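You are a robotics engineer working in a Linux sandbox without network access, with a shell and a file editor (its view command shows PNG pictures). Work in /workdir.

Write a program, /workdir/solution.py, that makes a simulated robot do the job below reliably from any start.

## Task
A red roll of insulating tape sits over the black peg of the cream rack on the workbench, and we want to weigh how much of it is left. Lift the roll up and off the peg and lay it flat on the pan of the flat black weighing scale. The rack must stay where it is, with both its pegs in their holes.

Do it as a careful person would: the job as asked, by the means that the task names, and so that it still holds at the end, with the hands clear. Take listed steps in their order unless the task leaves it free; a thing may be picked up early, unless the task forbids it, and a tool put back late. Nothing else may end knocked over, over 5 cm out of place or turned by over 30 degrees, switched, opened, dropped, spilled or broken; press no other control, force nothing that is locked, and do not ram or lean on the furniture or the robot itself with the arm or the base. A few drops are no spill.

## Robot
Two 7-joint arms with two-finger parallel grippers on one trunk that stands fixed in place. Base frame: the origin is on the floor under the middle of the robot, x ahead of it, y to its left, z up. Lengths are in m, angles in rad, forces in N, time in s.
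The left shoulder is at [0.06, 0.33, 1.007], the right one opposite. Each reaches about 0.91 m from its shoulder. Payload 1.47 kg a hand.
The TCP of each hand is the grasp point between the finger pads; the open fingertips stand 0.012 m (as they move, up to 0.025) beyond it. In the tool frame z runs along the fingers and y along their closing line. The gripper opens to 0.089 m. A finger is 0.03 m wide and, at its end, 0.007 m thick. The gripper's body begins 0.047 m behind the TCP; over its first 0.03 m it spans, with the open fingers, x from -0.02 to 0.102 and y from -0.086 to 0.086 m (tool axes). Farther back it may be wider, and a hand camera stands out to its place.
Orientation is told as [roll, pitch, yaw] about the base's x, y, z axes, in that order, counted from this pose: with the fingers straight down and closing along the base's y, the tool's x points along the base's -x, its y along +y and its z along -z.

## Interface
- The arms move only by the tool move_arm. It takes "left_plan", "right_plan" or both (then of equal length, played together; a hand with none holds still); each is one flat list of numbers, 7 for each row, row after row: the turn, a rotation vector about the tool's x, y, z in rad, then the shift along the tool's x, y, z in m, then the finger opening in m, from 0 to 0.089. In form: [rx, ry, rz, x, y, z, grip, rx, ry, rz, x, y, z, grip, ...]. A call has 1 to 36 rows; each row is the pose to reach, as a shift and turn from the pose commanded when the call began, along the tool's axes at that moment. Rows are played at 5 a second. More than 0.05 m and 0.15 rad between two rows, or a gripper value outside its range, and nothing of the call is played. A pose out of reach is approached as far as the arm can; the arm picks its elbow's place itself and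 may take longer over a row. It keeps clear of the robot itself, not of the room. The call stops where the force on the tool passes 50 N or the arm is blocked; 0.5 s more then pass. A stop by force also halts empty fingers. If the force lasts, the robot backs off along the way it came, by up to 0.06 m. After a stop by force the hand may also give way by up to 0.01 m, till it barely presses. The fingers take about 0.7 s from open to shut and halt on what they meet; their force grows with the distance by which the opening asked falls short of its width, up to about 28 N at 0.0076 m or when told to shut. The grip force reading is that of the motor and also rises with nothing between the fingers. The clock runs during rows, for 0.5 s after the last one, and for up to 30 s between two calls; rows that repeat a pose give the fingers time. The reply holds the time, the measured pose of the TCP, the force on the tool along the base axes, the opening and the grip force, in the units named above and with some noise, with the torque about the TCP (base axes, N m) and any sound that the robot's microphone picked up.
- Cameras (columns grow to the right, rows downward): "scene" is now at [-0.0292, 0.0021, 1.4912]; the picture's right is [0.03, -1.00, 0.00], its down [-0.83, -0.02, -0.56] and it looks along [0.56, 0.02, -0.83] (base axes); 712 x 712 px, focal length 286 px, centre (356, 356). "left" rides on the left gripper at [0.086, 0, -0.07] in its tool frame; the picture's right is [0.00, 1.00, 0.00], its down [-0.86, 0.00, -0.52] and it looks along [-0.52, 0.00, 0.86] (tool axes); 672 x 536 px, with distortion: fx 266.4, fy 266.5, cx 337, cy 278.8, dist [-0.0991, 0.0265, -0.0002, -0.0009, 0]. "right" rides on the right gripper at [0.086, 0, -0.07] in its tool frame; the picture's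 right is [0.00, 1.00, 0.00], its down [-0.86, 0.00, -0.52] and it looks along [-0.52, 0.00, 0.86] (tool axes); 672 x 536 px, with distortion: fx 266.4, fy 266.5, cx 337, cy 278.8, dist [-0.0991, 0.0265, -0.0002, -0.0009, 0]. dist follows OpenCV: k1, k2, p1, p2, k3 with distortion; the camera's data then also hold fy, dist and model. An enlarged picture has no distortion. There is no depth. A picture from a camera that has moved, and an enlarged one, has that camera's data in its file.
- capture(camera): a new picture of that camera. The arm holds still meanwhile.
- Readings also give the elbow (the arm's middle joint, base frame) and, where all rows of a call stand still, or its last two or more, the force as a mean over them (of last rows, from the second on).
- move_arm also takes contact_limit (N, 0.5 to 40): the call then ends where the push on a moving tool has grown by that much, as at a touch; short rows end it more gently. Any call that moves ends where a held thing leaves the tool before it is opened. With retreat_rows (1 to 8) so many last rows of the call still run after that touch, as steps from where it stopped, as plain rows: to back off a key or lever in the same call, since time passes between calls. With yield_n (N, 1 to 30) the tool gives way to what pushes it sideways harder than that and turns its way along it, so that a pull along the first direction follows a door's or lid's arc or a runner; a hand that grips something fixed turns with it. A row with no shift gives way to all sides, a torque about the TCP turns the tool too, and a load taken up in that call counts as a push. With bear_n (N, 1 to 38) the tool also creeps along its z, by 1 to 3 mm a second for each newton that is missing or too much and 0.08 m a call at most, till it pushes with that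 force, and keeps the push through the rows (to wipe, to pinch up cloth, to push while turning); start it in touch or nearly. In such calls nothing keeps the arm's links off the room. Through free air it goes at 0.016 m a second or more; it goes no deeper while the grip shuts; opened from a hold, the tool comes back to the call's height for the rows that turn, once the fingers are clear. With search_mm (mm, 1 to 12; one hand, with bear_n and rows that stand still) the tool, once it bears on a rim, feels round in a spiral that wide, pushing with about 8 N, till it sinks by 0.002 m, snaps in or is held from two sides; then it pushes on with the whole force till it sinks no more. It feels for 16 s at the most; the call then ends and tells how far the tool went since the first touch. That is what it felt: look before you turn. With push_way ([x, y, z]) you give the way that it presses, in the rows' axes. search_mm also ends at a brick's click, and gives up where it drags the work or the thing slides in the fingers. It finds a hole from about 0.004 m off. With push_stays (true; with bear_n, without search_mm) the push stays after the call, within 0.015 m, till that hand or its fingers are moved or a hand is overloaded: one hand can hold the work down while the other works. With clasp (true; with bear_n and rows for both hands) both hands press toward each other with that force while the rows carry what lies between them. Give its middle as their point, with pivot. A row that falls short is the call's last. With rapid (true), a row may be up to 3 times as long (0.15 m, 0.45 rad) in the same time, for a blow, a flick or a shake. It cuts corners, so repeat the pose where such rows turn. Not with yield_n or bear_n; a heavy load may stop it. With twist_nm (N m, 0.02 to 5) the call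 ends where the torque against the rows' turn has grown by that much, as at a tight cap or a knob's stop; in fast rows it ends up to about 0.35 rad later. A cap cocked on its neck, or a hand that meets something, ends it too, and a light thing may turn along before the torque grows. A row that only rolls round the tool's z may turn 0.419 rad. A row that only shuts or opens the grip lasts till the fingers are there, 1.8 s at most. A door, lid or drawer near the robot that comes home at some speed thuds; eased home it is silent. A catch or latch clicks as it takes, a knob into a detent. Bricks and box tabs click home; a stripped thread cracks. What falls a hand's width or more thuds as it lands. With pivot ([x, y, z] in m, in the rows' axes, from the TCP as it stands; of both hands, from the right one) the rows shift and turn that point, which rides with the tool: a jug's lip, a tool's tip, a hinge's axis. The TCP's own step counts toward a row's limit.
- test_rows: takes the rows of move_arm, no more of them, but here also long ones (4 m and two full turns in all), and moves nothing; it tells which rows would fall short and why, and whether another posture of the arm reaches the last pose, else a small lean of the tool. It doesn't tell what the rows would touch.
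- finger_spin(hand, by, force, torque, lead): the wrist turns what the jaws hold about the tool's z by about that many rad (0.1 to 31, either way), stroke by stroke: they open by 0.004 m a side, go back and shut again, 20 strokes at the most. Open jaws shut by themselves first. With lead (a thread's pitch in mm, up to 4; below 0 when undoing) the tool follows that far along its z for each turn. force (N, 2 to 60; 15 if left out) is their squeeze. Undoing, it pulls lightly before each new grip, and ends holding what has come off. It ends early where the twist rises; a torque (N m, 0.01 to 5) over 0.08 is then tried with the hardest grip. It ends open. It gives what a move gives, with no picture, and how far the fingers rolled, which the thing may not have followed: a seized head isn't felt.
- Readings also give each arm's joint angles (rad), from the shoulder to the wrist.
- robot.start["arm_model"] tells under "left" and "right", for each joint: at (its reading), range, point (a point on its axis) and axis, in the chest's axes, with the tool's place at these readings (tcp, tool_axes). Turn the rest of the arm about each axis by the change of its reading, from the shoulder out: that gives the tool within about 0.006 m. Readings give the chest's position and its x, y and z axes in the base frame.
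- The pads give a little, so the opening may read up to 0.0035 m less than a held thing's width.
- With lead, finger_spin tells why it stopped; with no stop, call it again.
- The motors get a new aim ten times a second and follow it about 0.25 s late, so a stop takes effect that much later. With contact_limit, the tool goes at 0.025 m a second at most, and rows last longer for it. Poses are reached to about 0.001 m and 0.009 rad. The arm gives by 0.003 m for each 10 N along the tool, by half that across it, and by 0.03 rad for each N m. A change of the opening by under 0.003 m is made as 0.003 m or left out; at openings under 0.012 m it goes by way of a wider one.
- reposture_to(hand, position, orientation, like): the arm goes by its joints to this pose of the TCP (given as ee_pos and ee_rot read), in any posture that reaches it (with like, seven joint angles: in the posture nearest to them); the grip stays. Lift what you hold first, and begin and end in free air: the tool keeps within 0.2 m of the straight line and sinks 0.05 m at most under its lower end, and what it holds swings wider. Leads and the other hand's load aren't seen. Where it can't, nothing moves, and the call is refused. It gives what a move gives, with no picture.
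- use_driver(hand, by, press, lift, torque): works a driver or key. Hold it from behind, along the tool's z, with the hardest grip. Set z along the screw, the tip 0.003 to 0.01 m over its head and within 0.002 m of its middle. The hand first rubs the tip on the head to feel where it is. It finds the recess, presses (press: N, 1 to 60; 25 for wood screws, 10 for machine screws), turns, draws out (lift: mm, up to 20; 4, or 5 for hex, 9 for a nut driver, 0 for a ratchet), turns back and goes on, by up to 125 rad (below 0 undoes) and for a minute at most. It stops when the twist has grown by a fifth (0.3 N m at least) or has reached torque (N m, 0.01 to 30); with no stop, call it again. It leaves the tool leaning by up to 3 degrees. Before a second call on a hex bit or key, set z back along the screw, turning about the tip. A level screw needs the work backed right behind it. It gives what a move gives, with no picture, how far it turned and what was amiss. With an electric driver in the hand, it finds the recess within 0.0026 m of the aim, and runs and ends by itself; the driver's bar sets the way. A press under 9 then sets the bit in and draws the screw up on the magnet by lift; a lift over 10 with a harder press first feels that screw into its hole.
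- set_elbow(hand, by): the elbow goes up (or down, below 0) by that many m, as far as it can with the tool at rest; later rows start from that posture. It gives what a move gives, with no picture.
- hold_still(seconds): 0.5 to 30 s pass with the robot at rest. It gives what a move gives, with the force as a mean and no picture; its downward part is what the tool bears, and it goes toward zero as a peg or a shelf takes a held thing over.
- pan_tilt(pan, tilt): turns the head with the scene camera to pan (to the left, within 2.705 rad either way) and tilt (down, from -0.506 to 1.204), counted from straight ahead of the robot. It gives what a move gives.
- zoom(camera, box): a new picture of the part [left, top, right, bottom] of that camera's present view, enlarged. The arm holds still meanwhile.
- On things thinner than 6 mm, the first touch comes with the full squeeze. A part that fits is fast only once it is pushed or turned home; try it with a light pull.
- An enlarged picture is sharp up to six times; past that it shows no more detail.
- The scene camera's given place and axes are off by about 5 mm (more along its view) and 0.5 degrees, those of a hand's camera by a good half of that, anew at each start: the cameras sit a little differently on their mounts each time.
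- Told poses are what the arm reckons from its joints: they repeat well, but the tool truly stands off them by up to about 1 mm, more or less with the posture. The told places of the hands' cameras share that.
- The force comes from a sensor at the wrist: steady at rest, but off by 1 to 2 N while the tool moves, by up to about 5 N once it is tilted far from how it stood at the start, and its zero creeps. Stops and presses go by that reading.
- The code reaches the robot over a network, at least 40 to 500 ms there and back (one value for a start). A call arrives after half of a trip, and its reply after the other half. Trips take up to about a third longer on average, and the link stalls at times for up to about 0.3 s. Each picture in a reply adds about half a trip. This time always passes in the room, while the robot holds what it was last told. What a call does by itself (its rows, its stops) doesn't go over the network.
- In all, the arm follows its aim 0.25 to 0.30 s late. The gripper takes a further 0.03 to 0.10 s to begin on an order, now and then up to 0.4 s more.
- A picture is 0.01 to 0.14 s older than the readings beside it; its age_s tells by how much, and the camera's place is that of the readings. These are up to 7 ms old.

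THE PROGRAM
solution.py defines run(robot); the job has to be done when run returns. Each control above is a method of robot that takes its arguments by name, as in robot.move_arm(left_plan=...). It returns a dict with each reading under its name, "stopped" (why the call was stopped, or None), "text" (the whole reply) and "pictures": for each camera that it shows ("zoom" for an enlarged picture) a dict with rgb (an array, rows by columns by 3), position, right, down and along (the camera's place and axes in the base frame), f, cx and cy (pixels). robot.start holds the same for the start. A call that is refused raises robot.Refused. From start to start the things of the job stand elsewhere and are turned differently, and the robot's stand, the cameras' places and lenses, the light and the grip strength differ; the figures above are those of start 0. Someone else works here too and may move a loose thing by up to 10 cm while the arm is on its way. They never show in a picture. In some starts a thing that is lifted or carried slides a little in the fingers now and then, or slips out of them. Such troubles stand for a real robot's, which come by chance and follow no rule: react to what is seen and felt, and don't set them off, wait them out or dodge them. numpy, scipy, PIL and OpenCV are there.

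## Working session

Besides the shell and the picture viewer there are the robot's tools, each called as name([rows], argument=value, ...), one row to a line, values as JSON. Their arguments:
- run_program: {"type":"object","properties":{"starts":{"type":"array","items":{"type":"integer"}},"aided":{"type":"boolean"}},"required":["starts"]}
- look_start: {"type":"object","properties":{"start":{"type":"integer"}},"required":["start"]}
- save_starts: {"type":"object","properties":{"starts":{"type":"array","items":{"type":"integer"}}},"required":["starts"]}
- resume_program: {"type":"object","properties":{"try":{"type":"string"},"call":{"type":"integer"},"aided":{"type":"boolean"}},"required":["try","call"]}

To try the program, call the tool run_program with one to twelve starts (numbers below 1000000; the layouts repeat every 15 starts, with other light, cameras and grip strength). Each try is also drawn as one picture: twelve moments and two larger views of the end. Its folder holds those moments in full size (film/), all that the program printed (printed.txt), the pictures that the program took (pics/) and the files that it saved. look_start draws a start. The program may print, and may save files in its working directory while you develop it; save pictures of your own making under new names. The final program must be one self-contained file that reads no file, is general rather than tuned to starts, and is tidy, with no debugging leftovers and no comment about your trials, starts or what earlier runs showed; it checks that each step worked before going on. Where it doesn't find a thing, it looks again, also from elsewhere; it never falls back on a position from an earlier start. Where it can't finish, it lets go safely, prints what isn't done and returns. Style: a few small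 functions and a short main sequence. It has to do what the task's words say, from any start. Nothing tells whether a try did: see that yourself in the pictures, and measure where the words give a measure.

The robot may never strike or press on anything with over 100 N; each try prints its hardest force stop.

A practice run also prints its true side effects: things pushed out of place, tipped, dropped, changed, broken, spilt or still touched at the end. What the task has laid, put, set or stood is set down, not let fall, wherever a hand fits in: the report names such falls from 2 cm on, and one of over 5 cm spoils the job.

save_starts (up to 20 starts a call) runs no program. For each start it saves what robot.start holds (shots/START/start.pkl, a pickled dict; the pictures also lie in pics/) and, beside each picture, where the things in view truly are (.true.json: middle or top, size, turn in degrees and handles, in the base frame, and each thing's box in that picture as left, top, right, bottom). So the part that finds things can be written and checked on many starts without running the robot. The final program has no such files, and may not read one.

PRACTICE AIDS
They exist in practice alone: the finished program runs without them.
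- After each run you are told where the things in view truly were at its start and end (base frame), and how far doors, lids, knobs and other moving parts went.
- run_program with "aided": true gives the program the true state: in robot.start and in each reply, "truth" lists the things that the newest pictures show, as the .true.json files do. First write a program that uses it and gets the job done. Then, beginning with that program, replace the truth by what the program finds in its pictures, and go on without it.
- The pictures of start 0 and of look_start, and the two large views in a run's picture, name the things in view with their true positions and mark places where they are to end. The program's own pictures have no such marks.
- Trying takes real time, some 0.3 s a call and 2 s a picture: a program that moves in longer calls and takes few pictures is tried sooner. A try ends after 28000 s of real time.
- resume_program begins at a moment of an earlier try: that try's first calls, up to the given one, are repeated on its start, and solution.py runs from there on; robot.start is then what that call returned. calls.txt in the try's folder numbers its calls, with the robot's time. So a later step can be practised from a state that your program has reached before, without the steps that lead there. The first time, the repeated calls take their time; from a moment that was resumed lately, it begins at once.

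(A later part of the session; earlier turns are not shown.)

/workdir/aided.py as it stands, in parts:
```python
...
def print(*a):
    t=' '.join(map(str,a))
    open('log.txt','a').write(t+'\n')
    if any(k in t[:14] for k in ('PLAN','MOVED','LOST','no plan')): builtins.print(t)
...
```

```bash
cd /workdir; cat > lg.sh <<'E'
sed -e 's/stopped in row[^:]*: the force.*got/TOUCH/' -e 's/stopped in row \([0-9]*\)[^:]*: the held thing left[^[]*/SLIP row \1 /' -e "s/insulating tape //g; s/bench scale //g" $1 | grep -vE "^(left_|right_|chest|head|time|left joints|right joints)" | cut -c1-${2:-190}
E
bash lg.sh runs/004_start10/log.txt 150| sed -n 6,62p; echo; bash lg.sh runs/004_start11/log.txt 300; echo;  bash lg.sh runs/004_start14/log.txt | grep -B3 -A4 SLIP | cut -c1-150
```

```text
12.8 left [ 0.562 -0.13   0.995] err [ 0.8  0.3 -0.7] 0.006 None [-0.3, 0.1, -0.2] 0.0888 0.0 [0.74, 1.004, 0.012, 0.438, -0.014, 1.7, -0.824] []
14.6 left [ 0.562 -0.13   0.915] err [-0.5 -0.5  0.4] 0.006 None [0.1, 0.1, 0.0] 0.0888 0.1 [0.738, 0.841, 0.005, 0.953, 0.0, 1.346, -0.833] []
hand [('roll', [0.562, -0.13, 0.831], -90.0, 0), ('pan', [0.61, 0.11, 0.818], -90.0, None), ('roll', [0.592, -0.31, 0.809], -90.0, 0)]
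handzoom [('roll', [0.562, -0.13, 0.831], -90.0, 0), ('pan', [0.61, 0.11, 0.818], -90.0, None), ('roll', [0.592, -0.31, 0.809], -90.0, 0)]
16.7 left [ 0.562 -0.13   0.875] err [0.5 0.3 0. ] 0.004 None [-0.1, 0.2, 0.6] 0.0501 0.1 [0.735, 0.855, 0.009, 1.045, -0.003, 1.239, -0.833] []
18.7 left [ 0.562 -0.13   0.853] err [ 0.  -0.4 10.4] 0.007 TOUCH [-0.1, 0.3, 0.5] 0.0501 0.0 [0.738, 0.871, 0.009, 1.049, -0.009, 1.225, -0.827] []
TOP 0.8404787115323086
19.7 left [ 0.562 -0.13   0.868] err [0.1 0.6 0. ] 0.007 None [0.0, 0.1, 0.0] 0.0501 0.1 [0.735, 0.857, 0.01, 1.063, -0.003, 1.22, -0.822] []
21.0 left [ 0.562 -0.13   0.868] err [-0.2 -0.3  0.1] 0.004 None [-0.3, -0.2, -0.2] 0.0888 0.1 [0.738, 0.859, 0.009, 1.063, -0.009, 1.22, -0.826] []
22.8 left [ 0.562 -0.13   0.845] err [ 0.   0.6 -0.2] 0.005 None [0.0, 0.1, 0.3] 0.0888 0.0 [0.735, 0.876, 0.01, 1.098, -0.012, 1.168, -0.826] []
pre [('roll', [0.562, -0.13, 0.831], -90.0, 0), ('pan', [0.61, 0.11, 0.818], -90.0, None), ('roll', [0.592, -0.31, 0.809], -90.0, 0)]
24.7 left [ 0.562 -0.13   0.845] err [ 0.3 -0.3  0.2] 0.009 None [0.0, 0.3, 0.4] 0.0661 27.9 [0.735, 0.887, 0.012, 1.073, -0.007, 1.185, -0.82] []
27.4 left [ 0.562 -0.13   0.893] err [-0.4  0.4 -1.4] 0.003 None [-0.1, 0.2, -0.6] 0.0661 28.1 [0.733, 0.843, 0.016, 1.021, -0.016, 1.278, -0.824] []
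lifted [('roll', [0.562, -0.13, 0.878], -90.0, 1), ('pan', [0.61, 0.11, 0.818], -90.0, None), ('roll', [0.592, -0.31, 0.809], -90.0, 0)]
30.4 left [0.61  0.11  0.892] err [-19.2 -96.4   0.4] 0.482 SLIP row 8 [-0.2, 0.2, -0.3] 0.0501 0.0 [0.634, 0.571, -0.126, 1.477, 0.077, 1.1, -0.37] [
over [('roll', [0.613, -0.015, 0.809], -58.0, 0), ('pan', [0.61, 0.11, 0.818], -90.0, None), ('roll', [0.592, -0.31, 0.809], -90.0, 0)]
SLIP row 8 
LOST
32.1 left [0.591 0.014 0.952] err [-0.1  0.1  0.9] 0.002 None [-0.3, 0.2, 0.2] 0.0888 0.1 [0.627, 0.527, -0.122, 1.367, 0.065, 1.25, -0.363] []
36.5 left [0.4  0.42 1.08] err [-0.1 -1.2  1. ] 0.005 None [-0.2, 0.2, -0.1] 0.0888 0.2 [0.333, -0.487, -0.45, 2.122, -0.204, 1.47, -1.351] []
scene [('roll', [0.613, -0.015, 0.809], -58.0, 0), ('pan', [0.61, 0.11, 0.818], -90.0, None), ('roll', [0.592, -0.31, 0.809], -90.0, 0)]
scenezoom [('roll', [0.613, -0.015, 0.809], -58.0, 0), ('pan', [0.61, 0.11, 0.818], -90.0, None), ('roll', [0.592, -0.31, 0.809], -90.0, 0)]
PLAN left [  0.         -31.95879371] [0.61  0.11  0.818] 0
42.0 left [ 0.613 -0.015  0.973] err [ 1.8  2.3 -1.2] 0.006 None [-0.3, 0.2, -0.2] 0.0888 0.2 [0.599, 0.681, -0.075, 1.065, 0.042, 1.396, -0.021] []
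44.1 left [ 0.613 -0.015  0.893] err [-0.4 -0.6 -0.1] 0.004 None [-0.3, 0.1, 0.0] 0.0888 0.1 [0.632, 0.705, -0.112, 1.253, 0.08, 1.189, -0.042] []
hand [('roll', [0.613, -0.015, 0.809], -58.0, 0), ('pan', [0.61, 0.11, 0.818], -90.0, None), ('roll', [0.592, -0.31, 0.809], -90.0, 0)]
handzoom [('roll', [0.613, -0.015, 0.809], -58.0, 0), ('pan', [0.61, 0.11, 0.818], -90.0, None), ('roll', [0.592, -0.31, 0.809], -90.0, 0)]
46.3 left [ 0.613 -0.015  0.853] err [-0.5  0.2 -0.4] 0.003 None [-0.1, 0.1, -0.3] 0.0501 0.1 [0.632, 0.738, -0.106, 1.316, 0.079, 1.091, -0.042] []
48.4 left [ 0.613 -0.015  0.831] err [ 0.2 -0.4 10.6] 0.002 TOUCH [-0.1, 0.0, 0.5] 0.0501 0.1 [0.63, 0.752, -0.103, 1.323, 0.08, 1.068, -0.042] []
TOP 0.8186787115323085
49.5 left [ 0.613 -0.015  0.846] err [-0.4  0.2  0.3] 0.003 None [-0.3, -0.2, -0.1] 0.0501 0.1 [0.63, 0.745, -0.105, 1.323, 0.079, 1.075, -0.042] []
51.1 left [ 0.613 -0.015  0.846] err [ 0.2  0.  -0.1] 0.007 None [-0.3, 0.0, 0.1] 0.0888 0.1 [0.627, 0.752, -0.101, 1.309, 0.082, 1.089, -0.044] []
52.9 left [ 0.613 -0.015  0.823] err [ 0.7 -1.1 10.6] 0.005 TOUCH [-0.3, 0.2, 0.4] 0.0888 0.0 [0.625, 0.764, -0.098, 1.325, 0.084, 1.054, -0.045] []
pre [('roll', [0.613, -0.015, 0.809], -58.0, 0), ('pan', [0.61, 0.11, 0.818], -90.0, None), ('roll', [0.592, -0.31, 0.809], -90.0, 0)]
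54.9 left [ 0.613 -0.015  0.823] err [ 4.2 -1.  16.8] 0.041 None [1.0, 0.0, 19.6] 0.0532 13.7 [0.648, 0.763, -0.119, 1.316, 0.051, 1.054, -0.017] []
56.5 left [ 0.613 -0.015  0.871] err [ -3.1   2.1 -22.2] 0.031 SLIP row 4 [0.0, -0.1, 0.1] 0.0493 0.0 [0.607, 0.742, -0.086, 1.314, 0.096, 1.101, -0.0
lifted [('roll', [0.612, -0.007, 0.809], -54.0, 0), ('pan', [0.61, 0.11, 0.818], -90.0, None), ('roll', [0.592, -0.31, 0.809], -90.0, 0)]
SLIP row 4 
LOST
58.1 left [ 0.61  -0.013  0.909] err [-0.4  0.  -0.2] 0.0 None [-0.2, -0.4, -0.3] 0.0888 0.0 [0.604, 0.689, -0.084, 1.227, 0.086, 1.243, -0.049] []
61.9 left [0.4  0.42 1.08] err [0.4 0.8 0.3] 0.006 None [-0.1, -0.1, -0.2] 0.0888 0.0 [0.283, -0.482, -0.417, 2.129, -0.19, 1.456, -1.374] []
scene [('roll', [0.612, -0.007, 0.809], -54.0, 0), ('pan', [0.61, 0.11, 0.818], -90.0, None), ('roll', [0.592, -0.31, 0.809], -90.0, 0)]
scenezoom [('roll', [0.612, -0.007, 0.809], -54.0, 0), ('pan', [0.61, 0.11, 0.818], -90.0, None), ('roll', [0.592, -0.31, 0.809], -90.0, 0)]
PLAN left [  0.         -31.40436774] [0.61  0.11  0.818] 0
66.3 left [ 0.612 -0.007  0.973] err [ 1.  -1.1 -0.3] 0.006 None [0.1, 0.0, 0.4] 0.0888 0.0 [0.571, 0.668, -0.038, 1.082, 0.026, 1.396, -0.01] []
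67.9 left [ 0.612 -0.007  0.893] err [ 0.2  1.2 -1. ] 0.002 None [0.0, 0.1, -0.2] 0.0888 0.0 [0.6, 0.681, -0.079, 1.295, 0.051, 1.169, -0.028] []
hand [('roll', [0.612, -0.007, 0.809], -54.0, 0), ('pan', [0.61, 0.11, 0.818], -90.0, None), ('roll', [0.592, -0.31, 0.809], -90.0, 0)]
handzoom [('roll', [0.612, -0.007, 0.809], -54.0, 0), ('pan', [0.61, 0.11, 0.818], -90.0, None), ('roll', [0.592, -0.31, 0.809], -90.0, 0)]
70.6 left [ 0.612 -0.007  0.853] err [0.6 0.6 0. ] 0.002 None [-0.2, 0.0, -0.2] 0.0501 0.1 [0.599, 0.719, -0.072, 1.342, 0.052, 1.082, -0.028] []
72.9 left [ 0.612 -0.007  0.831] err [ 0.1 -0.5 10.5] 0.004 TOUCH [-0.4, -0.1, 0.4] 0.0501 0.0 [0.597, 0.731, -0.068, 1.36, 0.054, 1.051, -0.03] []
TOP 0.8185787115323085
73.8 left [ 0.612 -0.008  0.846] err [ 0.2 -0.1  0.2] 0.005 None [0.0, 0.0, -0.1] 0.0501 0.1 [0.595, 0.724, -0.068, 1.356, 0.054, 1.058, -0.03] []
75.4 left [ 0.612 -0.008  0.846] err [-0.1 -0.1 -0.2] 0.009 None [-0.1, 0.0, -0.3] 0.0888 0.0 [0.597, 0.737, -0.068, 1.333, 0.052, 1.08, -0.028] []
77.3 left [ 0.612 -0.007  0.823] err [-0.1 -0.2  7.2] 0.003 TOUCH [-0.5, -0.2, 0.6] 0.0888 0.1 [0.595, 0.745, -0.065, 1.368, 0.054, 1.028, -0.03] []
pre [('roll', [0.613, -0.007, 0.809], -54.0, 0), ('pan', [0.61, 0.11, 0.818], -90.0, None), ('roll', [0.592, -0.31, 0.809], -90.0, 0)]
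78.7 left [ 0.612 -0.007  0.823] err [ 4.6 -2.3 18. ] 0.018 None [0.9, -0.3, 20.0] 0.0524 6.7 [0.597, 0.74, -0.07, 1.347, 0.049, 1.038, -0.021] []
80.4 left [ 0.612 -0.007  0.871] err [ -4.6   1.9 -18.5] 0.017 SLIP row 4 [-0.2, -0.3, 0.0] 0.0493 0.0 [0.592, 0.716, -0.063, 1.347, 0.049, 1.098, -0.

3.8 left [0.4  0.42 1.08] err [ 0.3  0.4 -0.6] 0.003 None [0.1, 0.1, -0.1] 0.0888 0.1 [0.024, -0.438, -0.222, 2.129, -0.094, 1.443, -1.468] []
7.2 right [ 0.4  -0.42  1.08] err [ 4.1 16.9 -8. ] 0.351 None [-0.1, -0.3, -0.1] 0.0888 0.0 [-2.651, -1.772, 0.41, 1.955, 1.201, 2.707, 3.063] []
scene [('roll', [0.74, -0.323, 0.831], -90.0, 0), ('pan', [0.788, -0.083, 0.818], -90.0, None)]
scenezoom [('roll', [0.74, -0.323, 0.831], -90.0, 0), ('pan', [0.788, -0.083, 0.818], -90.0, None)]
PLAN right [20. 90.] [ 0.788 -0.083  0.818] 0
9.4 right [ 0.74  -0.353  0.994] err [-336.   -50.    78.1] 0.358 None [-0.1, 0.0, -0.1] 0.0888 0.1 [-2.649, -1.768, 0.412, 1.955, 1.201, 2.707, 3.061] []
10.4 right [ 0.74  -0.326  0.919] err [-336.   -77.4  153.2] 0.358 None [-0.2, 0.1, -0.2] 0.0888 0.1 [-2.649, -1.768, 0.412, 1.955, 1.201, 2.707, 3.061] []
hand [('roll', [0.74, -0.323, 0.831], -90.0, 0), ('pan', [0.788, -0.083, 0.818], -90.0, None)]

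24.2 right [ 0.811 -0.134  0.85 ] err [-0.1 -0.2 -0.9] 0.005 None [-0.5, 0.0, 0.0] 0.0889 0.1 [0.33, 1.072, -0.365, 0.909, 0.881, 0.993, -1.276] []
pre [('roll', [0.813, -0.13, 0.831], -90.0, 0), ('pan', [0.861, 0.11, 0.818], -90.0, None), ('roll', [0.843, -0.31, 0.809], -90.0, 0)]
25.7 right [ 0.811 -0.134  0.85 ] err [-0.3  0.   0.2] 0.007 None [-0.8, 0.3, -0.3] 0.0655 22.1 [0.339, 1.066, -0.372, 0.916, 0.876, 0.986, -1.265] []
27.3 right [ 0.811 -0.134  0.898] err [-0.3  0.3 -8.1] 0.006 SLIP row 5 [-0.2, 0.6, 0.0] 0.05 0.1 [0.328, 1.026, -0.375, 0.881, 0.848, 1.049, -1.222] 
lifted [('roll', [0.812, -0.129, 0.831], -91.0, 0), ('pan', [0.861, 0.11, 0.818], -90.0, None), ('roll', [0.843, -0.31, 0.809], -90.0, 0)]
SLIP row 5 
LOST
29.0 right [ 0.811 -0.133  0.95 ] err [ 0.1  0.1 -0.3] 0.002 None [-0.4, 0.6, -0.7] 0.0889 0.1 [0.297, 1.005, -0.379, 0.747, 0.798, 1.175, -1.131] []
32.9 right [ 0.4  -0.42  1.08] err [-0.8  0.3 -1.9] 0.007 None [-0.1, 0.3, -0.5] 0.0889 0.1 [0.461, -0.531, -0.543, 2.135, -0.264, 1.471, -1.297] []
scene [('roll', [0.812, -0.129, 0.831], -91.0, 0), ('pan', [0.861, 0.11, 0.818], -90.0, None)]
--
85.5 left [0.617 0.003 0.828] err [ 0.1 -0.1  0.8] 0.004 None [-0.2, 0.8, -0.2] 0.0889 0.0 [0.545, 0.525, -0.01, 2.046, 0.017, -0.038, -0.009] []
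pre [('roll', [0.621, -0.001, 0.809], -127.0, 0), ('pan', [0.861, 0.11, 0.818], -90.0, None), ('roll', [0.843, -0.31, 0.809], -90.0, 0)]
87.6 left [0.617 0.003 0.828] err [-0.1  0.3  1. ] 0.009 None [-0.3, 1.1, 2.2] 0.0644 22.1 [0.51, 0.525, 0.024, 2.051, 0.016, -0.049, -0.023] []
89.4 left [0.617 0.003 0.876] err [-0.3 -0.4 -1.7] 0.005 SLIP row 5 [-0.1, 1.0, -0.1] 0.05 0.1 [0.553, 0.422, -0.019, 2.044, 0.009, 0.068, 0.002] []
lifted [('roll', [0.621, -0.005, 0.809], -124.0, 0), ('pan', [0.861, 0.11, 0.818], -90.0, None), ('roll', [0.843, -0.31, 0.809], -90.0, 0)]
SLIP row 5 
LOST
91.3 left [0.616 0.002 0.934] err [-0.3 -0.5  0. ] 0.0 None [-0.2, 0.6, -0.3] 0.0889 0.0 [0.555, 0.309, -0.023, 2.012, 0.002, 0.213, 0.007] []
95.4 left [0.4  0.42 1.08] err [0.2 0.3 0.2] 0.003 None [0.0, 0.4, 0.6] 0.0889 0.0 [0.115, -0.449, -0.291, 2.128, -0.124, 1.45, -1.435] []
scene [('roll', [0.621, -0.005, 0.809], -124.0, 0), ('pan', [0.861, 0.11, 0.818], -90.0, None)]
```

View /workdir/runs/004_start10/film.png

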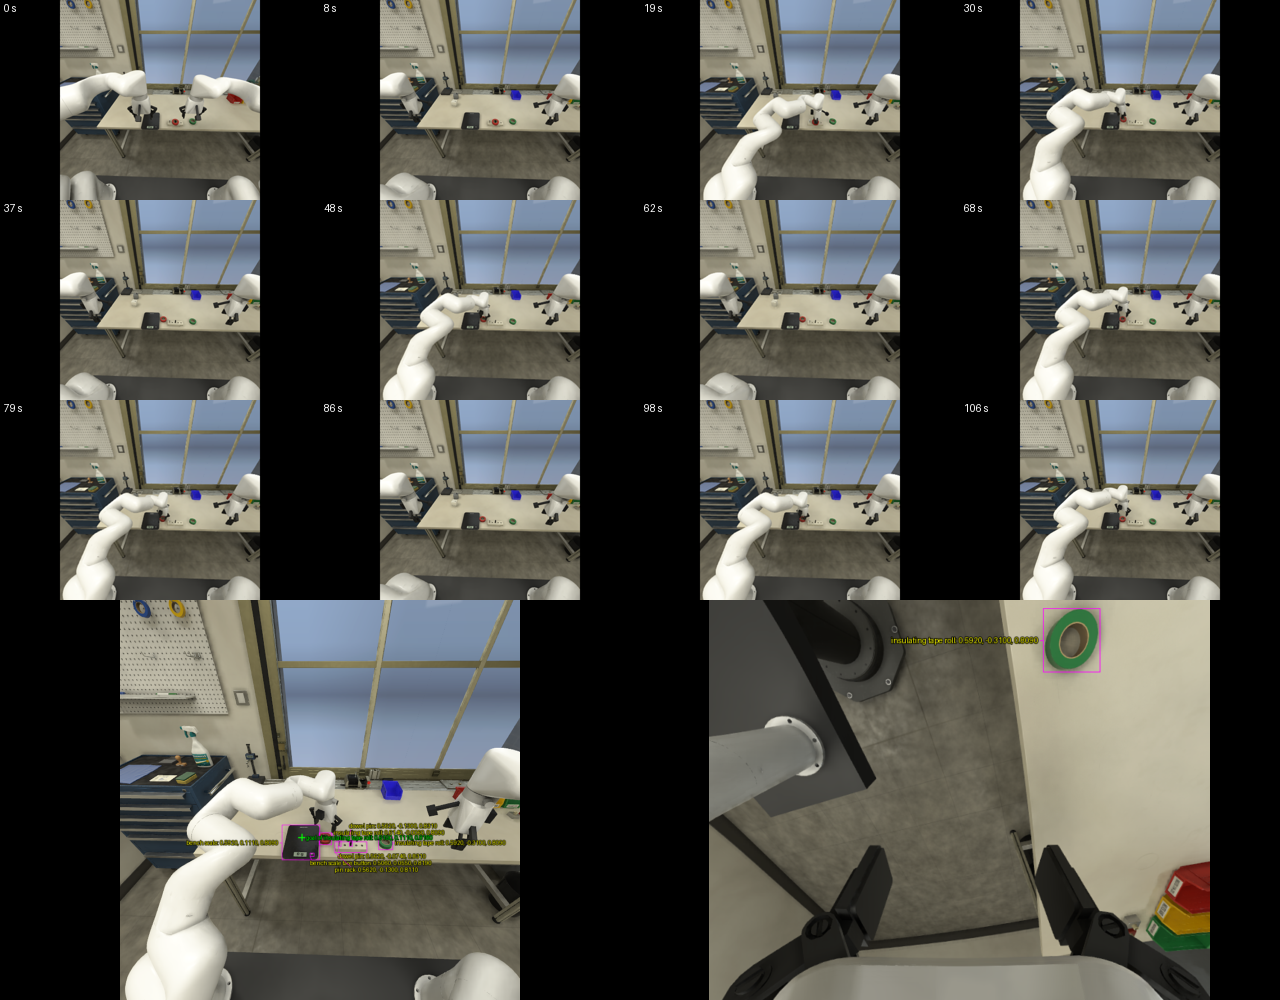

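View /workdir/runs/004_start11/film.png

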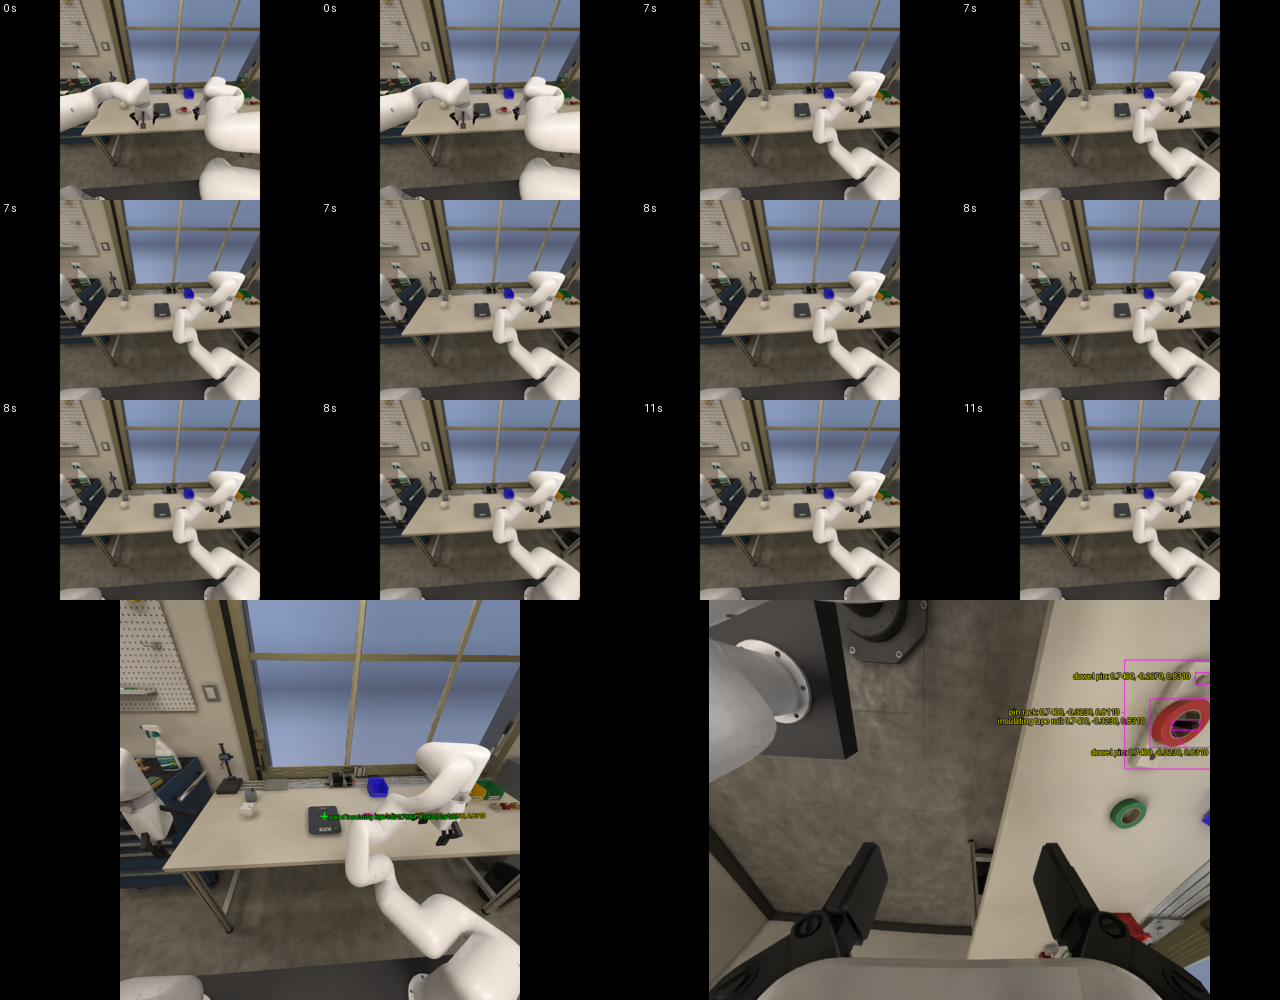

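```bash
cd /workdir; python3 - <<'E'
import pickle,glob,numpy as np
from PIL import Image
for s in range(15):
    d=pickle.load(open(f'shots/{s}/start.pkl','rb'))
    print(s,d['left_joint angles'],d['left_elbow'],d['right_joint angles'],d['right_elbow'])
ims=[]
for f in sorted(glob.glob('runs/00[34]_*/log.pkl')):
    L=pickle.load(open(f,'rb'))
    o=[p['rgb'] for t,p,_ in L if t=='over']
    if o: ims.append(Image.fromarray(o[-1]).resize((448,357)))
M=Image.new('RGB',(448*4,357*4))
for i,im in enumerate(ims): M.paste(im,((i%4)*448,(i//4)*357))
M.save('pics/a.png')
E
```

```text
0 [1.087, -0.553, -0.417, 2.079, -0.215, 1.576, -2.417] [0.0259, 0.44, 1.2809] [1.018, -0.368, -0.339, 1.892, -0.119, 1.593, -2.445] [0.0441, -0.39, 1.2979]
1 [0.291, 0.072, 0.258, 1.593, -0.017, 1.478, -2.59] [0.1248, 0.2969, 1.2959] [1.332, -0.773, -0.681, 2.021, -0.463, 1.749, -2.424] [0.0502, -0.5079, 1.245]
2 [1.424, -0.356, -0.831, 1.972, -0.264, 1.421, -2.475] [0.088, 0.4039, 1.294] [-0.737, -0.265, -0.035, 2.002, -0.009, 1.405, 2.374] [0.039, -0.3141, 1.304]
3 [0.894, -0.311, -0.234, 1.892, -0.07, 1.552, -2.468] [0.044, 0.3689, 1.3021] [1.161, -0.367, -0.949, 2.009, -0.302, 1.361, -2.833] [0.0688, -0.4172, 1.2909]
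4 [0.766, -0.265, 0.066, 1.813, 0.017, 1.593, -2.311] [0.0392, 0.3461, 1.3028] [1.297, -0.888, -0.667, 2.133, -0.51, 1.752, -2.407] [0.0371, -0.533, 1.2241]
5 [1.25, -0.473, -0.841, 2.119, -0.354, 1.365, -2.599] [0.0648, 0.439, 1.2839] [1.124, -0.454, -0.426, 1.96, -0.182, 1.599, -2.41] [0.0429, -0.4159, 1.2909]
6 [0.843, -0.155, -0.328, 1.946, -0.051, 1.344, -2.611] [0.075, 0.3389, 1.304] [1.332, -0.691, -0.731, 2.093, -0.44, 1.597, -2.429] [0.0571, -0.49, 1.2582]
7 [0.92, -0.389, -0.274, 1.929, -0.103, 1.588, -2.478] [0.0321, 0.3899, 1.2969] [1.114, -0.574, -0.426, 2.016, -0.227, 1.656, -2.412] [0.027, -0.4462, 1.279]
8 [0.721, -0.284, 0.094, 1.829, 0.026, 1.595, -2.328] [0.0332, 0.3478, 1.3032] [1.326, -0.808, -0.677, 2.051, -0.478, 1.752, -2.416] [0.0469, -0.5159, 1.2389]
9 [1.48, -0.581, -0.869, 2.108, -0.436, 1.447, -2.382] [0.088, 0.4659, 1.27] [-0.473, 0.129, -0.246, 1.656, 0.031, 1.36, 2.419] [0.133, -0.3821, 1.291]
10 [0.911, -0.339, -0.253, 1.981, -0.084, 1.491, -2.463] [0.0398, 0.377, 1.2999] [1.421, -0.524, -0.82, 2.061, -0.379, 1.466, -2.428] [0.081, -0.4501, 1.2789]
11 [0.595, -0.173, 0.098, 1.974, 0.016, 1.34, -2.457] [0.0579, 0.325, 1.3052] [-1.138, -0.702, 0.836, 2.19, 0.501, 1.478, 2.656] [0.027, -0.1662, 1.2539]
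12 [1.091, -0.508, -0.422, 2.094, -0.199, 1.518, -2.414] [0.0329, 0.4291, 1.2861] [1.471, -0.398, -0.88, 2.051, -0.309, 1.365, -2.445] [0.0921, -0.4159, 1.2898]
13 [1.059, -0.574, -0.401, 2.082, -0.213, 1.595, -2.429] [0.02, 0.4431, 1.2791] [0.991, -0.459, -0.342, 2.047, -0.15, 1.529, -2.452] [0.028, -0.411, 1.2921]
14 [0.942, -0.393, -0.291, 2.018, -0.11, 1.501, -2.463] [0.0341, 0.3921, 1.2967] [1.105, -0.559, -0.431, 2.087, -0.222, 1.569, -2.407] [0.0281, -0.4421, 1.2809]
```

View /workdir/pics/a.png

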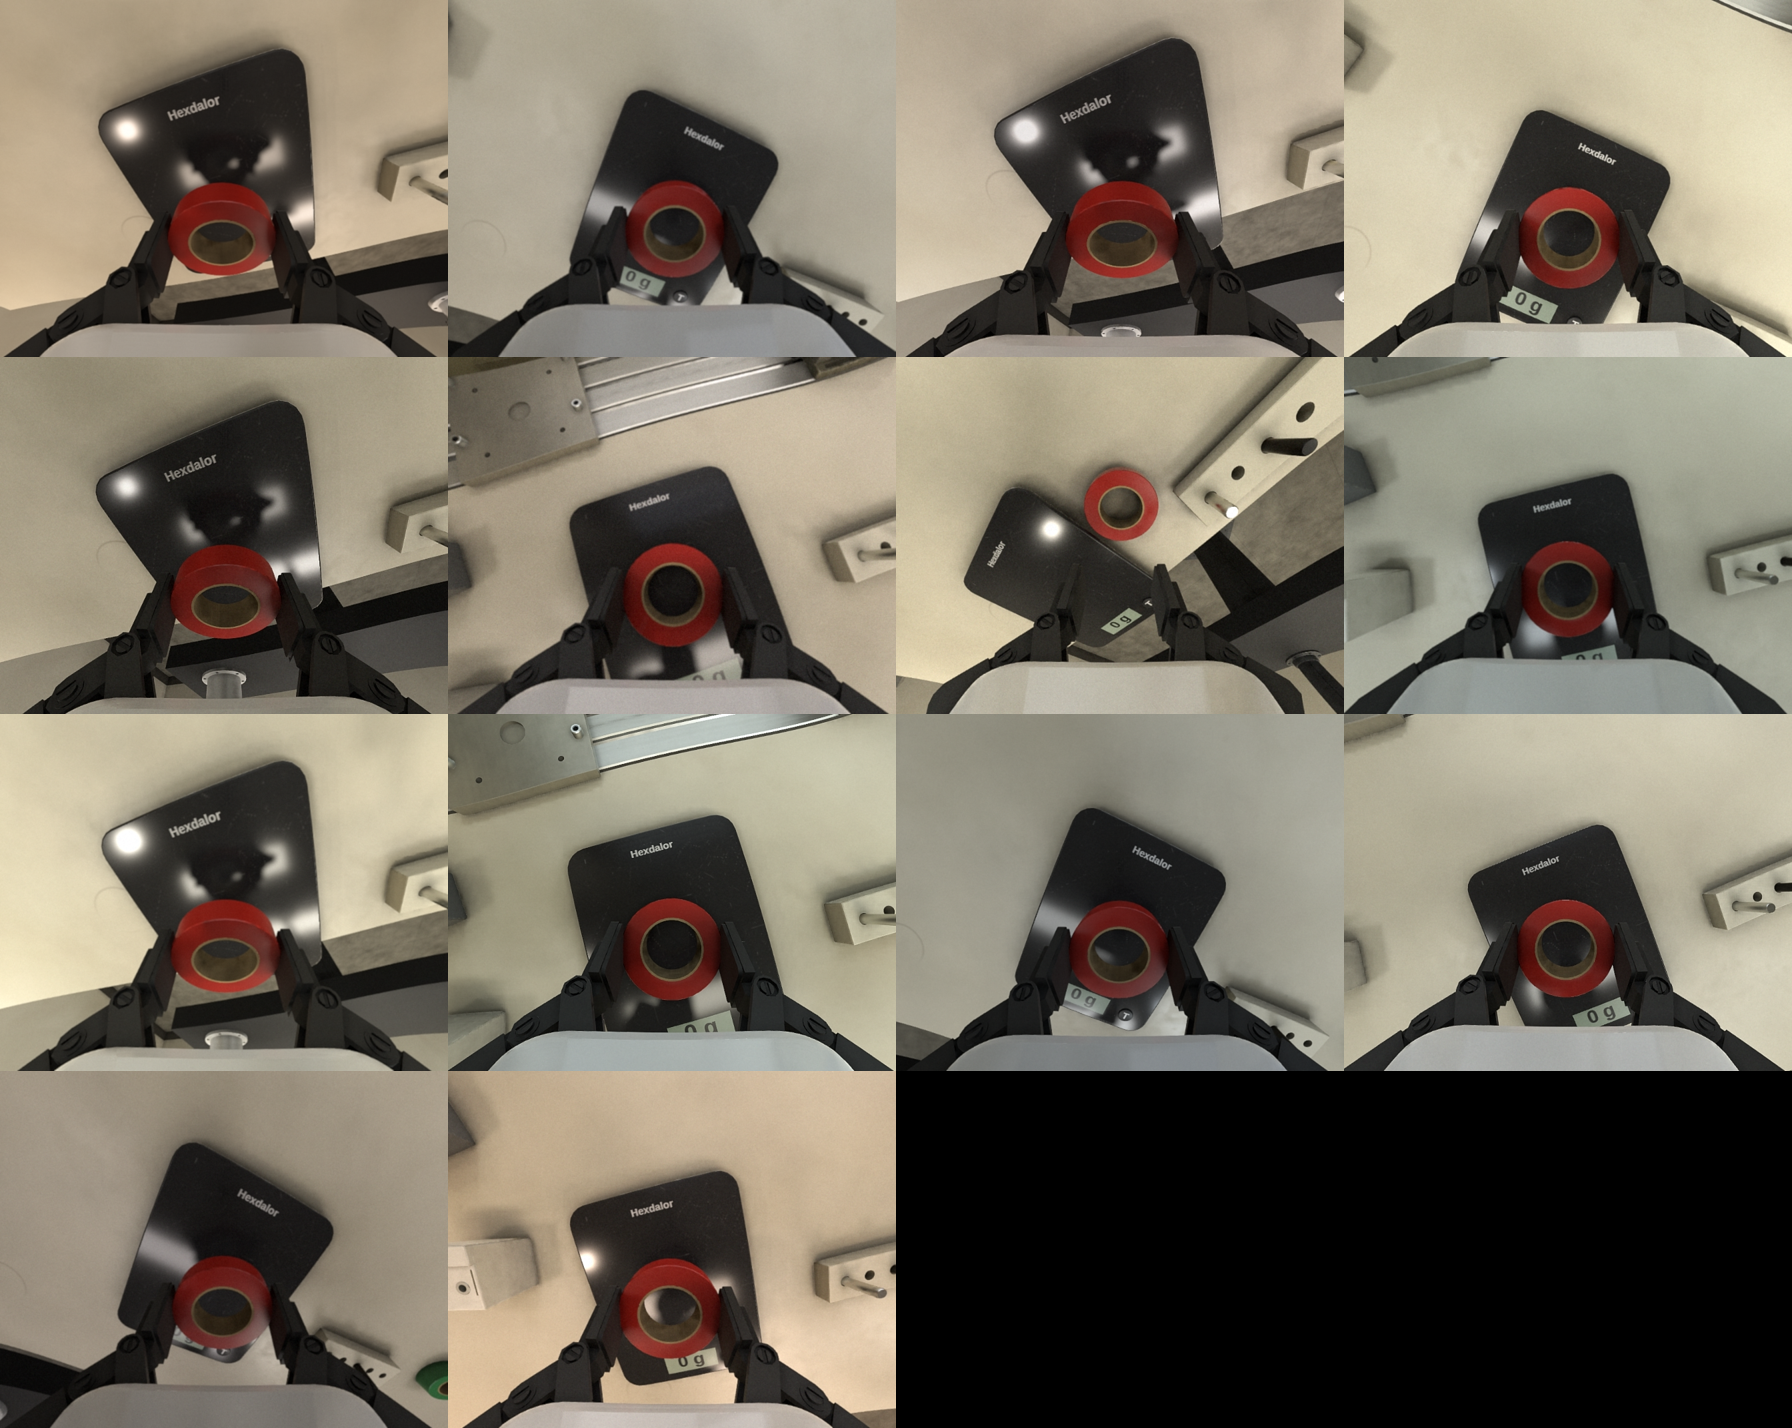

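```bash
cd /workdir; cat > vision.py <<'E'
"""Lift the red roll of tape off its peg and lay it flat on the pan of the scale."""
from dataclasses import dataclass, field

import cv2
import numpy as np
from scipy.optimize import least_squares
from scipy.spatial.transform import Rotation

UP = np.array([0.0, 0.0, 1.0])

# The things' sizes in m. Heights count from the bench top.
ROLL_R, CORE_R, ROLL_H = 0.0320, 0.0200, 0.019
RACK_SIZE = (0.150, 0.044, 0.022)
PEG_STEP, PEG_R, PEG_TOP = 0.056, 0.005, 0.056
SCALE_SIZE = (0.220, 0.170, 0.018)
DISPLAY_AT, DISPLAY_SIZE = -0.084, (0.028, 0.066)
PAN_AT, PAN_HALF = 0.018, 0.070


class NotDone(Exception):
    """The job cannot be finished."""


@dataclass
class Roll:
    centre: np.ndarray
    axis: np.ndarray

    @property
    def flat(self):
        return self.axis[2] > np.cos(np.radians(7))


@dataclass
class Slab:
    """A flat block on the bench: the rack or the scale."""
    xy: np.ndarray
    yaw: float
    size: tuple

    def to_base(self, uv):
        return self.xy + np.asarray(uv) @ turn_2d(self.yaw).T

    def to_local(self, xy):
        return (xy - self.xy) @ turn_2d(self.yaw)

    def distance(self, xy):
        return box_distance(self.to_local(xy), np.array(self.size[:2]) / 2)


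def unit(v):
    return v / np.linalg.norm(v, axis=-1, keepdims=True)


def turn_2d(angle):
    return np.array([[np.cos(angle), -np.sin(angle)], [np.sin(angle), np.cos(angle)]])


def box_distance(points, half):
    """Signed distance of points from a box about the origin."""
    over = np.abs(points) - half
    return np.linalg.norm(np.maximum(over, 0), axis=-1) + np.minimum(over.max(axis=-1), 0)


def grid(half_x, half_y, step):
    """Points about the origin, as an array of rows by columns by (x, y)."""
    nx, ny = round(half_x / step), round(half_y / step)
    return step * np.stack(np.meshgrid(np.arange(-nx, nx + 1), np.arange(-ny, ny + 1)), axis=-1)


# ---------------------------------------------------------------- seeing

def camera_axes(pic):
    return np.array([pic["right"], pic["down"], pic["along"]])


def lens(pic):
    matrix = np.array([[pic["f"], 0, pic["cx"]], [0, pic.get("fy", pic["f"]), pic["cy"]], [0, 0, 1]])
    return matrix, np.asarray(pic.get("dist", np.zeros(5)), float)


def redness(rgb):
    """By how much red leads the other colours; 0 where the hue is not a strong red."""
    r, g, b = np.moveaxis(cv2.GaussianBlur(rgb.astype(np.float32), (0, 0), 0.8), -1, 0)
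    return r - np.maximum(g, b), r


def red_blobs(rgb):
    """Masks of the strongly red patches, largest first."""
    lead, red = redness(rgb)
    mask = cv2.morphologyEx(np.uint8(lead > 0.33 * red + 8), cv2.MORPH_OPEN, np.ones((2, 2)), anchor=(0, 0))
    mask = np.uint8(lead > 0.33 * red + 8)
    count, labels, stats, _ = cv2.connectedComponentsWithStats(mask)
    order = sorted(range(1, count), key=lambda i: -stats[i, cv2.CC_STAT_AREA])
    return [np.uint8(labels == i) for i in order if stats[i, cv2.CC_STAT_AREA] >= 25]


def tangent_planes(pic, mask, grow):
    """Outward normals of planes through the camera that touch a patch all round."""
    outline = max(cv2.findContours(mask, cv2.RETR_EXTERNAL, cv2.CHAIN_APPROX_NONE)[0], key=len)
    rays = cv2.undistortPoints(outline.astype(float), *lens(pic))[:, 0]
    angles = np.linspace(0, 2 * np.pi, 48, endpoint=False)
    ways = np.column_stack([np.cos(angles), np.sin(angles)])
    extent = (rays @ ways.T).max(axis=0) + grow / pic["f"]
    return unit(np.column_stack([ways, -extent]) @ camera_axes(pic))


def hole_of(blob):
    """Mask of the opening that a red patch surrounds, or None."""
    inside = cv2.fillConvexPoly(np.zeros_like(blob), cv2.convexHull(cv2.findNonZero(blob)), 1)
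    width = max(1, round(0.12 * np.sqrt(inside.sum()))) | 1
    disc = cv2.getStructuringElement(cv2.MORPH_ELLIPSE, (width, width))
    hole = cv2.morphologyEx(inside & (1 - blob), cv2.MORPH_OPEN, disc)
    return hole if hole.sum() > 0.08 * inside.sum() else None


def fit_roll(pic, blob):
    """The roll whose outline and core best match a red patch, and the misfit in m."""
    hole = hole_of(blob)
    outer = tangent_planes(pic, blob, 0.5)
    inner = tangent_planes(pic, hole, 0.0) if hole is not None else np.zeros((0, 3))

    def half_width(normals, axis, radius):
        return radius * np.sqrt(np.maximum(1 - (normals @ axis) ** 2, 1e-9))

    def gaps(p):
        offset, axis = p[:3], unit(p[3:])
        face = offset - np.sign(offset @ axis) * axis * ROLL_H / 2
        return np.concatenate([
            outer @ offset + half_width(outer, axis, ROLL_R) + np.abs(outer @ axis) * ROLL_H / 2,
            inner @ face + half_width(inner, axis, CORE_R),
            [1e-3 * (np.linalg.norm(p[3:]) - 1)]])

    offset = np.linalg.lstsq(outer, np.full(len(outer), -ROLL_R), rcond=None)[0]
    fits = [least_squares(gaps, [*offset, *axis], loss="soft_l1", f_scale=3e-4, x_scale=[0.01] * 3 + [0.3] * 3)
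            for axis in (UP, *unit(np.array([[1, 0, .5], [-1, 0, .5], [0, 1, .5], [0, -1, .5]])))]
    best = min(fits, key=lambda fit: fit.cost)
    axis = unit(best.x[3:]) * np.copysign(1, best.x[5])
    return Roll(pic["position"] + best.x[:3], axis), np.abs(best.fun).mean(), hole is not None


def top_view(pic, xy, z, by_hand):
    """The picture's brightness at points of a level plane, and which of them are in plain view."""
    seen = (np.dstack([xy, np.full(xy.shape[:2], z)]) - pic["position"]) @ camera_axes(pic).T
    u, v = np.moveaxis(seen[..., :2] / np.maximum(seen[..., 2:], 1e-3), -1, 0)
    matrix, (k1, k2, *_) = lens(pic)
    bend = 1 + k1 * (u * u + v * v) + k2 * (u * u + v * v) ** 2
    cols = np.clip(matrix[0, 0] * u * bend + matrix[0, 2], -9, 9999).astype(np.float32)
    rows = np.clip(matrix[1, 1] * v * bend + matrix[1, 2], -9, 9999).astype(np.float32)
    rgb = cv2.remap(pic["rgb"], cols, rows, cv2.INTER_LINEAR, borderMode=cv2.BORDER_REPLICATE).astype(np.float32)
    height, width = pic["rgb"].shape[:2]
    clear = (cols >= 0) & (cols < width) & (rows >= 0) & (rows < height)
    clear &= rgb[..., 0] < 1.5 * rgb[..., 1] + 12
    if by_hand:
        clear &= (v < 0.07) | (np.abs(u) > v + 0.45)
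    return rgb.mean(axis=-1), clear


def match(evidence, clear, xy, step, template, yaws):
    """Slide and turn a template over a top view: best place, turn, agreement and share in view."""
    best = None
    for yaw in yaws:
        weights = template(grid(0.16, 0.16, step) @ turn_2d(yaw)).astype(np.float32)
        score = cv2.filter2D(np.float32(evidence * clear), -1, weights, borderType=cv2.BORDER_CONSTANT)
        at = np.unravel_index(score.argmax(), score.shape)
        if best is None or score[at] > best[0]:
            best = score[at], at, yaw, np.abs(weights)
    score, at, yaw, weights = best
    in_view = cv2.filter2D(np.float32(clear), -1, weights, borderType=cv2.BORDER_CONSTANT)[at]
    return xy[at], yaw, score / max(in_view, 1), in_view / weights.sum()


def scale_template(uv):
    """Dark within the outline, light around it and in the display."""
    edge = box_distance(uv, np.array(SCALE_SIZE[:2]) / 2 - 0.02) - 0.02
    display = box_distance(uv - [DISPLAY_AT, 0], np.array(DISPLAY_SIZE) / 2) < 0
    return np.select([display, edge < -0.016, edge < 0, edge < 0.016], [-1.5, 0.15, 1, -1], 0)


def find_scale(pic, bench, by_hand=False, near=None):
    """The scale in a picture, anywhere in reach or close to where it last was; else None."""
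    step = 0.004
    xy = near.xy + grid(0.3, 0.3, step) if near else [0.7, 0] + grid(0.48, 0.8, step)
    yaws = near.yaw + np.radians(np.arange(-60, 61, 3)) if near else np.radians(np.arange(0, 360, 5))
    grey, clear = top_view(pic, xy, bench + SCALE_SIZE[2], by_hand)
    if clear.mean() < 0.02:
        return None
    dark = np.clip((0.55 - grey / np.percentile(grey[clear], 80)) / 0.15, -1, 1)
    place, yaw, agreement, in_view = match(dark, clear, xy, step, scale_template, yaws)
    return Slab(place, yaw, SCALE_SIZE), agreement, in_view


def rack_template(uv):
    """The rack's outline and its empty end hole."""
    edge = box_distance(uv, np.array(RACK_SIZE[:2]) / 2)
    return np.exp(-(edge / 0.002) ** 2)


def find_rack(pic, bench, near, by_hand=False):
    step = 0.001
    xy = near + grid(0.11, 0.11, step)
    grey, clear = top_view(pic, xy, bench + RACK_SIZE[2], by_hand)
    return grey, clear, xy
E
cat > data.py <<'E'
import pickle,glob,numpy as np
def load(pat='runs/00[34]_*/log.pkl'):
    for f in sorted(glob.glob(pat)):
        L=pickle.load(open(f,'rb'))
        for i,(t,p,tr) in enumerate(L): yield f.split('/')[1],i,t,p,tr
def rolls(tr): return [t for t in tr if 'tape' in t['name']]
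def pan(tr): return [t for t in tr if t['name']=='bench scale pan'][0]
E
cat > t1.py <<'E'
from vision import *; from data import *
import collections,time
R=collections.defaultdict(list)
for run,i,t,p,tr in load():
    if t in('lifted',) or run.endswith('11'): continue
    true=rolls(tr)[0]; c=np.array(true['centre'])
    out=[]
    for b in red_blobs(p['rgb'])[:8]:
        r,m,h=fit_roll(p,b); out.append((np.linalg.norm(r.centre-c),r,m,h))
    if not out: print('NONE',run,i,t); continue
    out.sort(key=lambda o:o[0]); d,r,m,h=out[0]
    R[t].append([*(r.centre-c)*1000,(r.centre-c)@unit(c-p['position'])*1000,np.degrees(np.arccos(r.axis[2])),m*1000,h])
    for d,r,m,h in out[1:]: R['other_'+t].append([*r.centre,0,0,m*1000,h])
np.set_printoptions(precision=2,suppress=True,linewidth=150)
for k,v in R.items():
    v=np.array(v); print(k,len(v)); print('  mean',v.mean(0),'\n  std ',v.std(0),'\n  min ',v.min(0),'\n  max ',v.max(0))
v=np.array(R['other_scene']); print(v[(v[:,2]>.6)&(v[:,2]<1.1)])
E
time python3 t1.py
```

```text
scene 34
  mean [ -9.08  -2.79  12.29 -15.29   3.94   1.57   1.  ] 
  std  [37.66  5.86 40.35 55.    2.36  0.85  0.  ] 
  min  [ -91.06  -17.06  -37.38 -133.54    0.5     0.52    1.  ] 
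  max  [39.23  8.47 98.55 55.06  9.36  4.15  1.  ]
other_scene 57
  mean [ 1.92 -0.88  0.29  0.    0.    1.82  0.14] 
  std  [0.77 0.28 0.42 0.   0.   1.69 0.35] 
  min  [ 0.59 -1.59 -0.13  0.    0.    0.69  0.  ] 
  max  [ 2.68 -0.6   1.05  0.    0.    7.96  1.  ]
scenezoom 34
  mean [-11.77   0.21  13.39 -18.04   0.56   0.2    1.  ] 
  std  [ 7.97  4.35  9.87 10.91  0.26  0.05  0.  ] 
  min  [-27.68 -10.19  -2.49 -37.25   0.18   0.12   1.  ] 
  max  [ 4.39 11.54 33.18  0.28  1.4   0.31  1.  ]
other_scenezoom 10
  mean [ 4.29 -0.72 -2.75  0.    0.    3.42  0.4 ] 
  std  [1.31 0.3  2.4  0.   0.   2.78 0.49] 
  min  [ 2.77 -1.03 -5.94  0.    0.    0.3   0.  ] 
  max  [ 6.33 -0.22 -0.19  0.    0.    8.09  1.  ]
hand 22
  mean [ 0.51  0.56  2.58 -2.39  2.12  0.25  1.  ] 
  std  [1.68 2.24 4.38 4.79 1.18 0.07 0.  ] 
  min  [-2.49 -4.9  -4.1  -9.6   0.27  0.13  1.  ] 
  max  [4.24 3.48 8.26 5.17 4.68 0.46 1.  ]
other_hand 2
  mean [ 0.58  1.29 -0.48  0.    0.    1.12  0.  ] 
  std  [0.03 0.17 0.2  0.   0.   0.29 0.  ] 
  min  [ 0.55  1.12 -0.68  0.    0.    0.82  0.  ] 
  max  [ 0.61  1.46 -0.28  0.    0.    1.41  0.  ]
handzoom 22
  mean [ 0.32  0.36  2.79 -2.57  1.2   0.17  1.  ] 
  std  [1.56 2.22 4.16 4.56 0.64 0.08 0.  ] 
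  min  [ -2.4   -5.19  -3.33 -10.34   0.22   0.07   1.  ] 
  max  [4.07 3.08 8.94 4.63 2.5  0.45 1.  ]
other_handzoom 8
  mean [ 0.52  1.18 -0.86  0.    0.    2.51  0.25] 
  std  [0.08 0.15 0.82 0.   0.   2.   0.43] 
  min  [ 0.35  1.04 -2.33  0.    0.    1.15  0.  ] 
  max  [ 0.6   1.52 -0.26  0.    0.    6.13  1.  ]
pre 22
  mean [ 0.39  0.19  1.02 -0.82  1.06  0.22  1.  ] 
  std  [1.61 2.29 4.09 4.39 0.57 0.09 0.  ] 
  min  [-2.8  -5.68 -4.54 -9.28  0.09  0.12  1.  ] 
  max  [3.9  3.23 7.5  5.96 2.1  0.39 1.  ]
other_pre 5
  mean [ 0.52  1.33 -0.13  0.    0.    4.83  0.6 ] 
  std  [0.06 0.34 0.21 0.   0.   2.82 0.49] 
  min  [ 0.45  0.8  -0.42  0.    0.    1.42  0.  ] 
  max  [0.6  1.74 0.18 0.   0.   8.44 1.  ]
over 16
  mean [ 1.78  0.31  2.64 -2.99  1.68  0.29  1.  ] 
  std  [2.02 1.77 3.69 3.83 0.81 0.29 0.  ] 
  min  [ -1.74  -3.93  -3.42 -10.44   0.19   0.15   1.  ] 
  max  [5.57 4.2  8.14 4.59 3.46 1.39 1.  ]
down 15
  mean [ 2.18  0.02  3.   -3.55  1.91  0.36  1.  ] 
  std  [1.92 1.45 3.16 3.12 0.85 0.3  0.  ] 
  min  [ -1.22  -4.17  -1.4  -10.16   0.69   0.13   1.  ] 
  max  [5.16 1.51 8.01 0.72 3.32 1.35 1.  ]
[[ 0.94 -1.4   0.69  0.    0.    4.    1.  ]
 [ 0.97 -1.44  0.66  0.    0.    1.79  0.  ]
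 [ 0.78 -0.92  0.91  0.    0.    1.73  0.  ]
 [ 1.   -1.59  0.61  0.    0.    1.64  0.  ]
 [ 0.79 -0.69  1.    0.    0.    2.    0.  ]
 [ 0.75 -0.66  1.03  0.    0.    1.86  0.  ]
 [ 0.77 -0.68  1.01  0.    0.    1.71  0.  ]
 [ 0.96 -1.15  0.76  0.    0.    1.09  0.  ]
 [ 0.95 -1.14  0.76  0.    0.    1.54  0.  ]
 [ 0.93 -1.12  0.78  0.    0.    1.44  0.  ]
 [ 0.77 -0.7   1.01  0.    0.    1.89  0.  ]
 [ 0.77 -0.7   1.01  0.    0.    1.89  0.  ]
 [ 0.77 -0.7   1.    0.    0.    1.72  0.  ]
 [ 0.77 -0.7   1.    0.    0.    1.73  0.  ]
 [ 1.25 -1.09  0.68  0.    0.    4.7   1.  ]
 [ 1.28 -1.11  0.66  0.    0.    5.58  1.  ]
 [ 0.99 -1.51  0.64  0.    0.    3.38  1.  ]
 [ 0.59 -0.72  1.05  0.    0.    2.1   0.  ]
 [ 0.9  -1.49  0.66  0.    0.    1.35  0.  ]]
real	0m15.749s
user	0m15.544s
sys	0m0.391s
```

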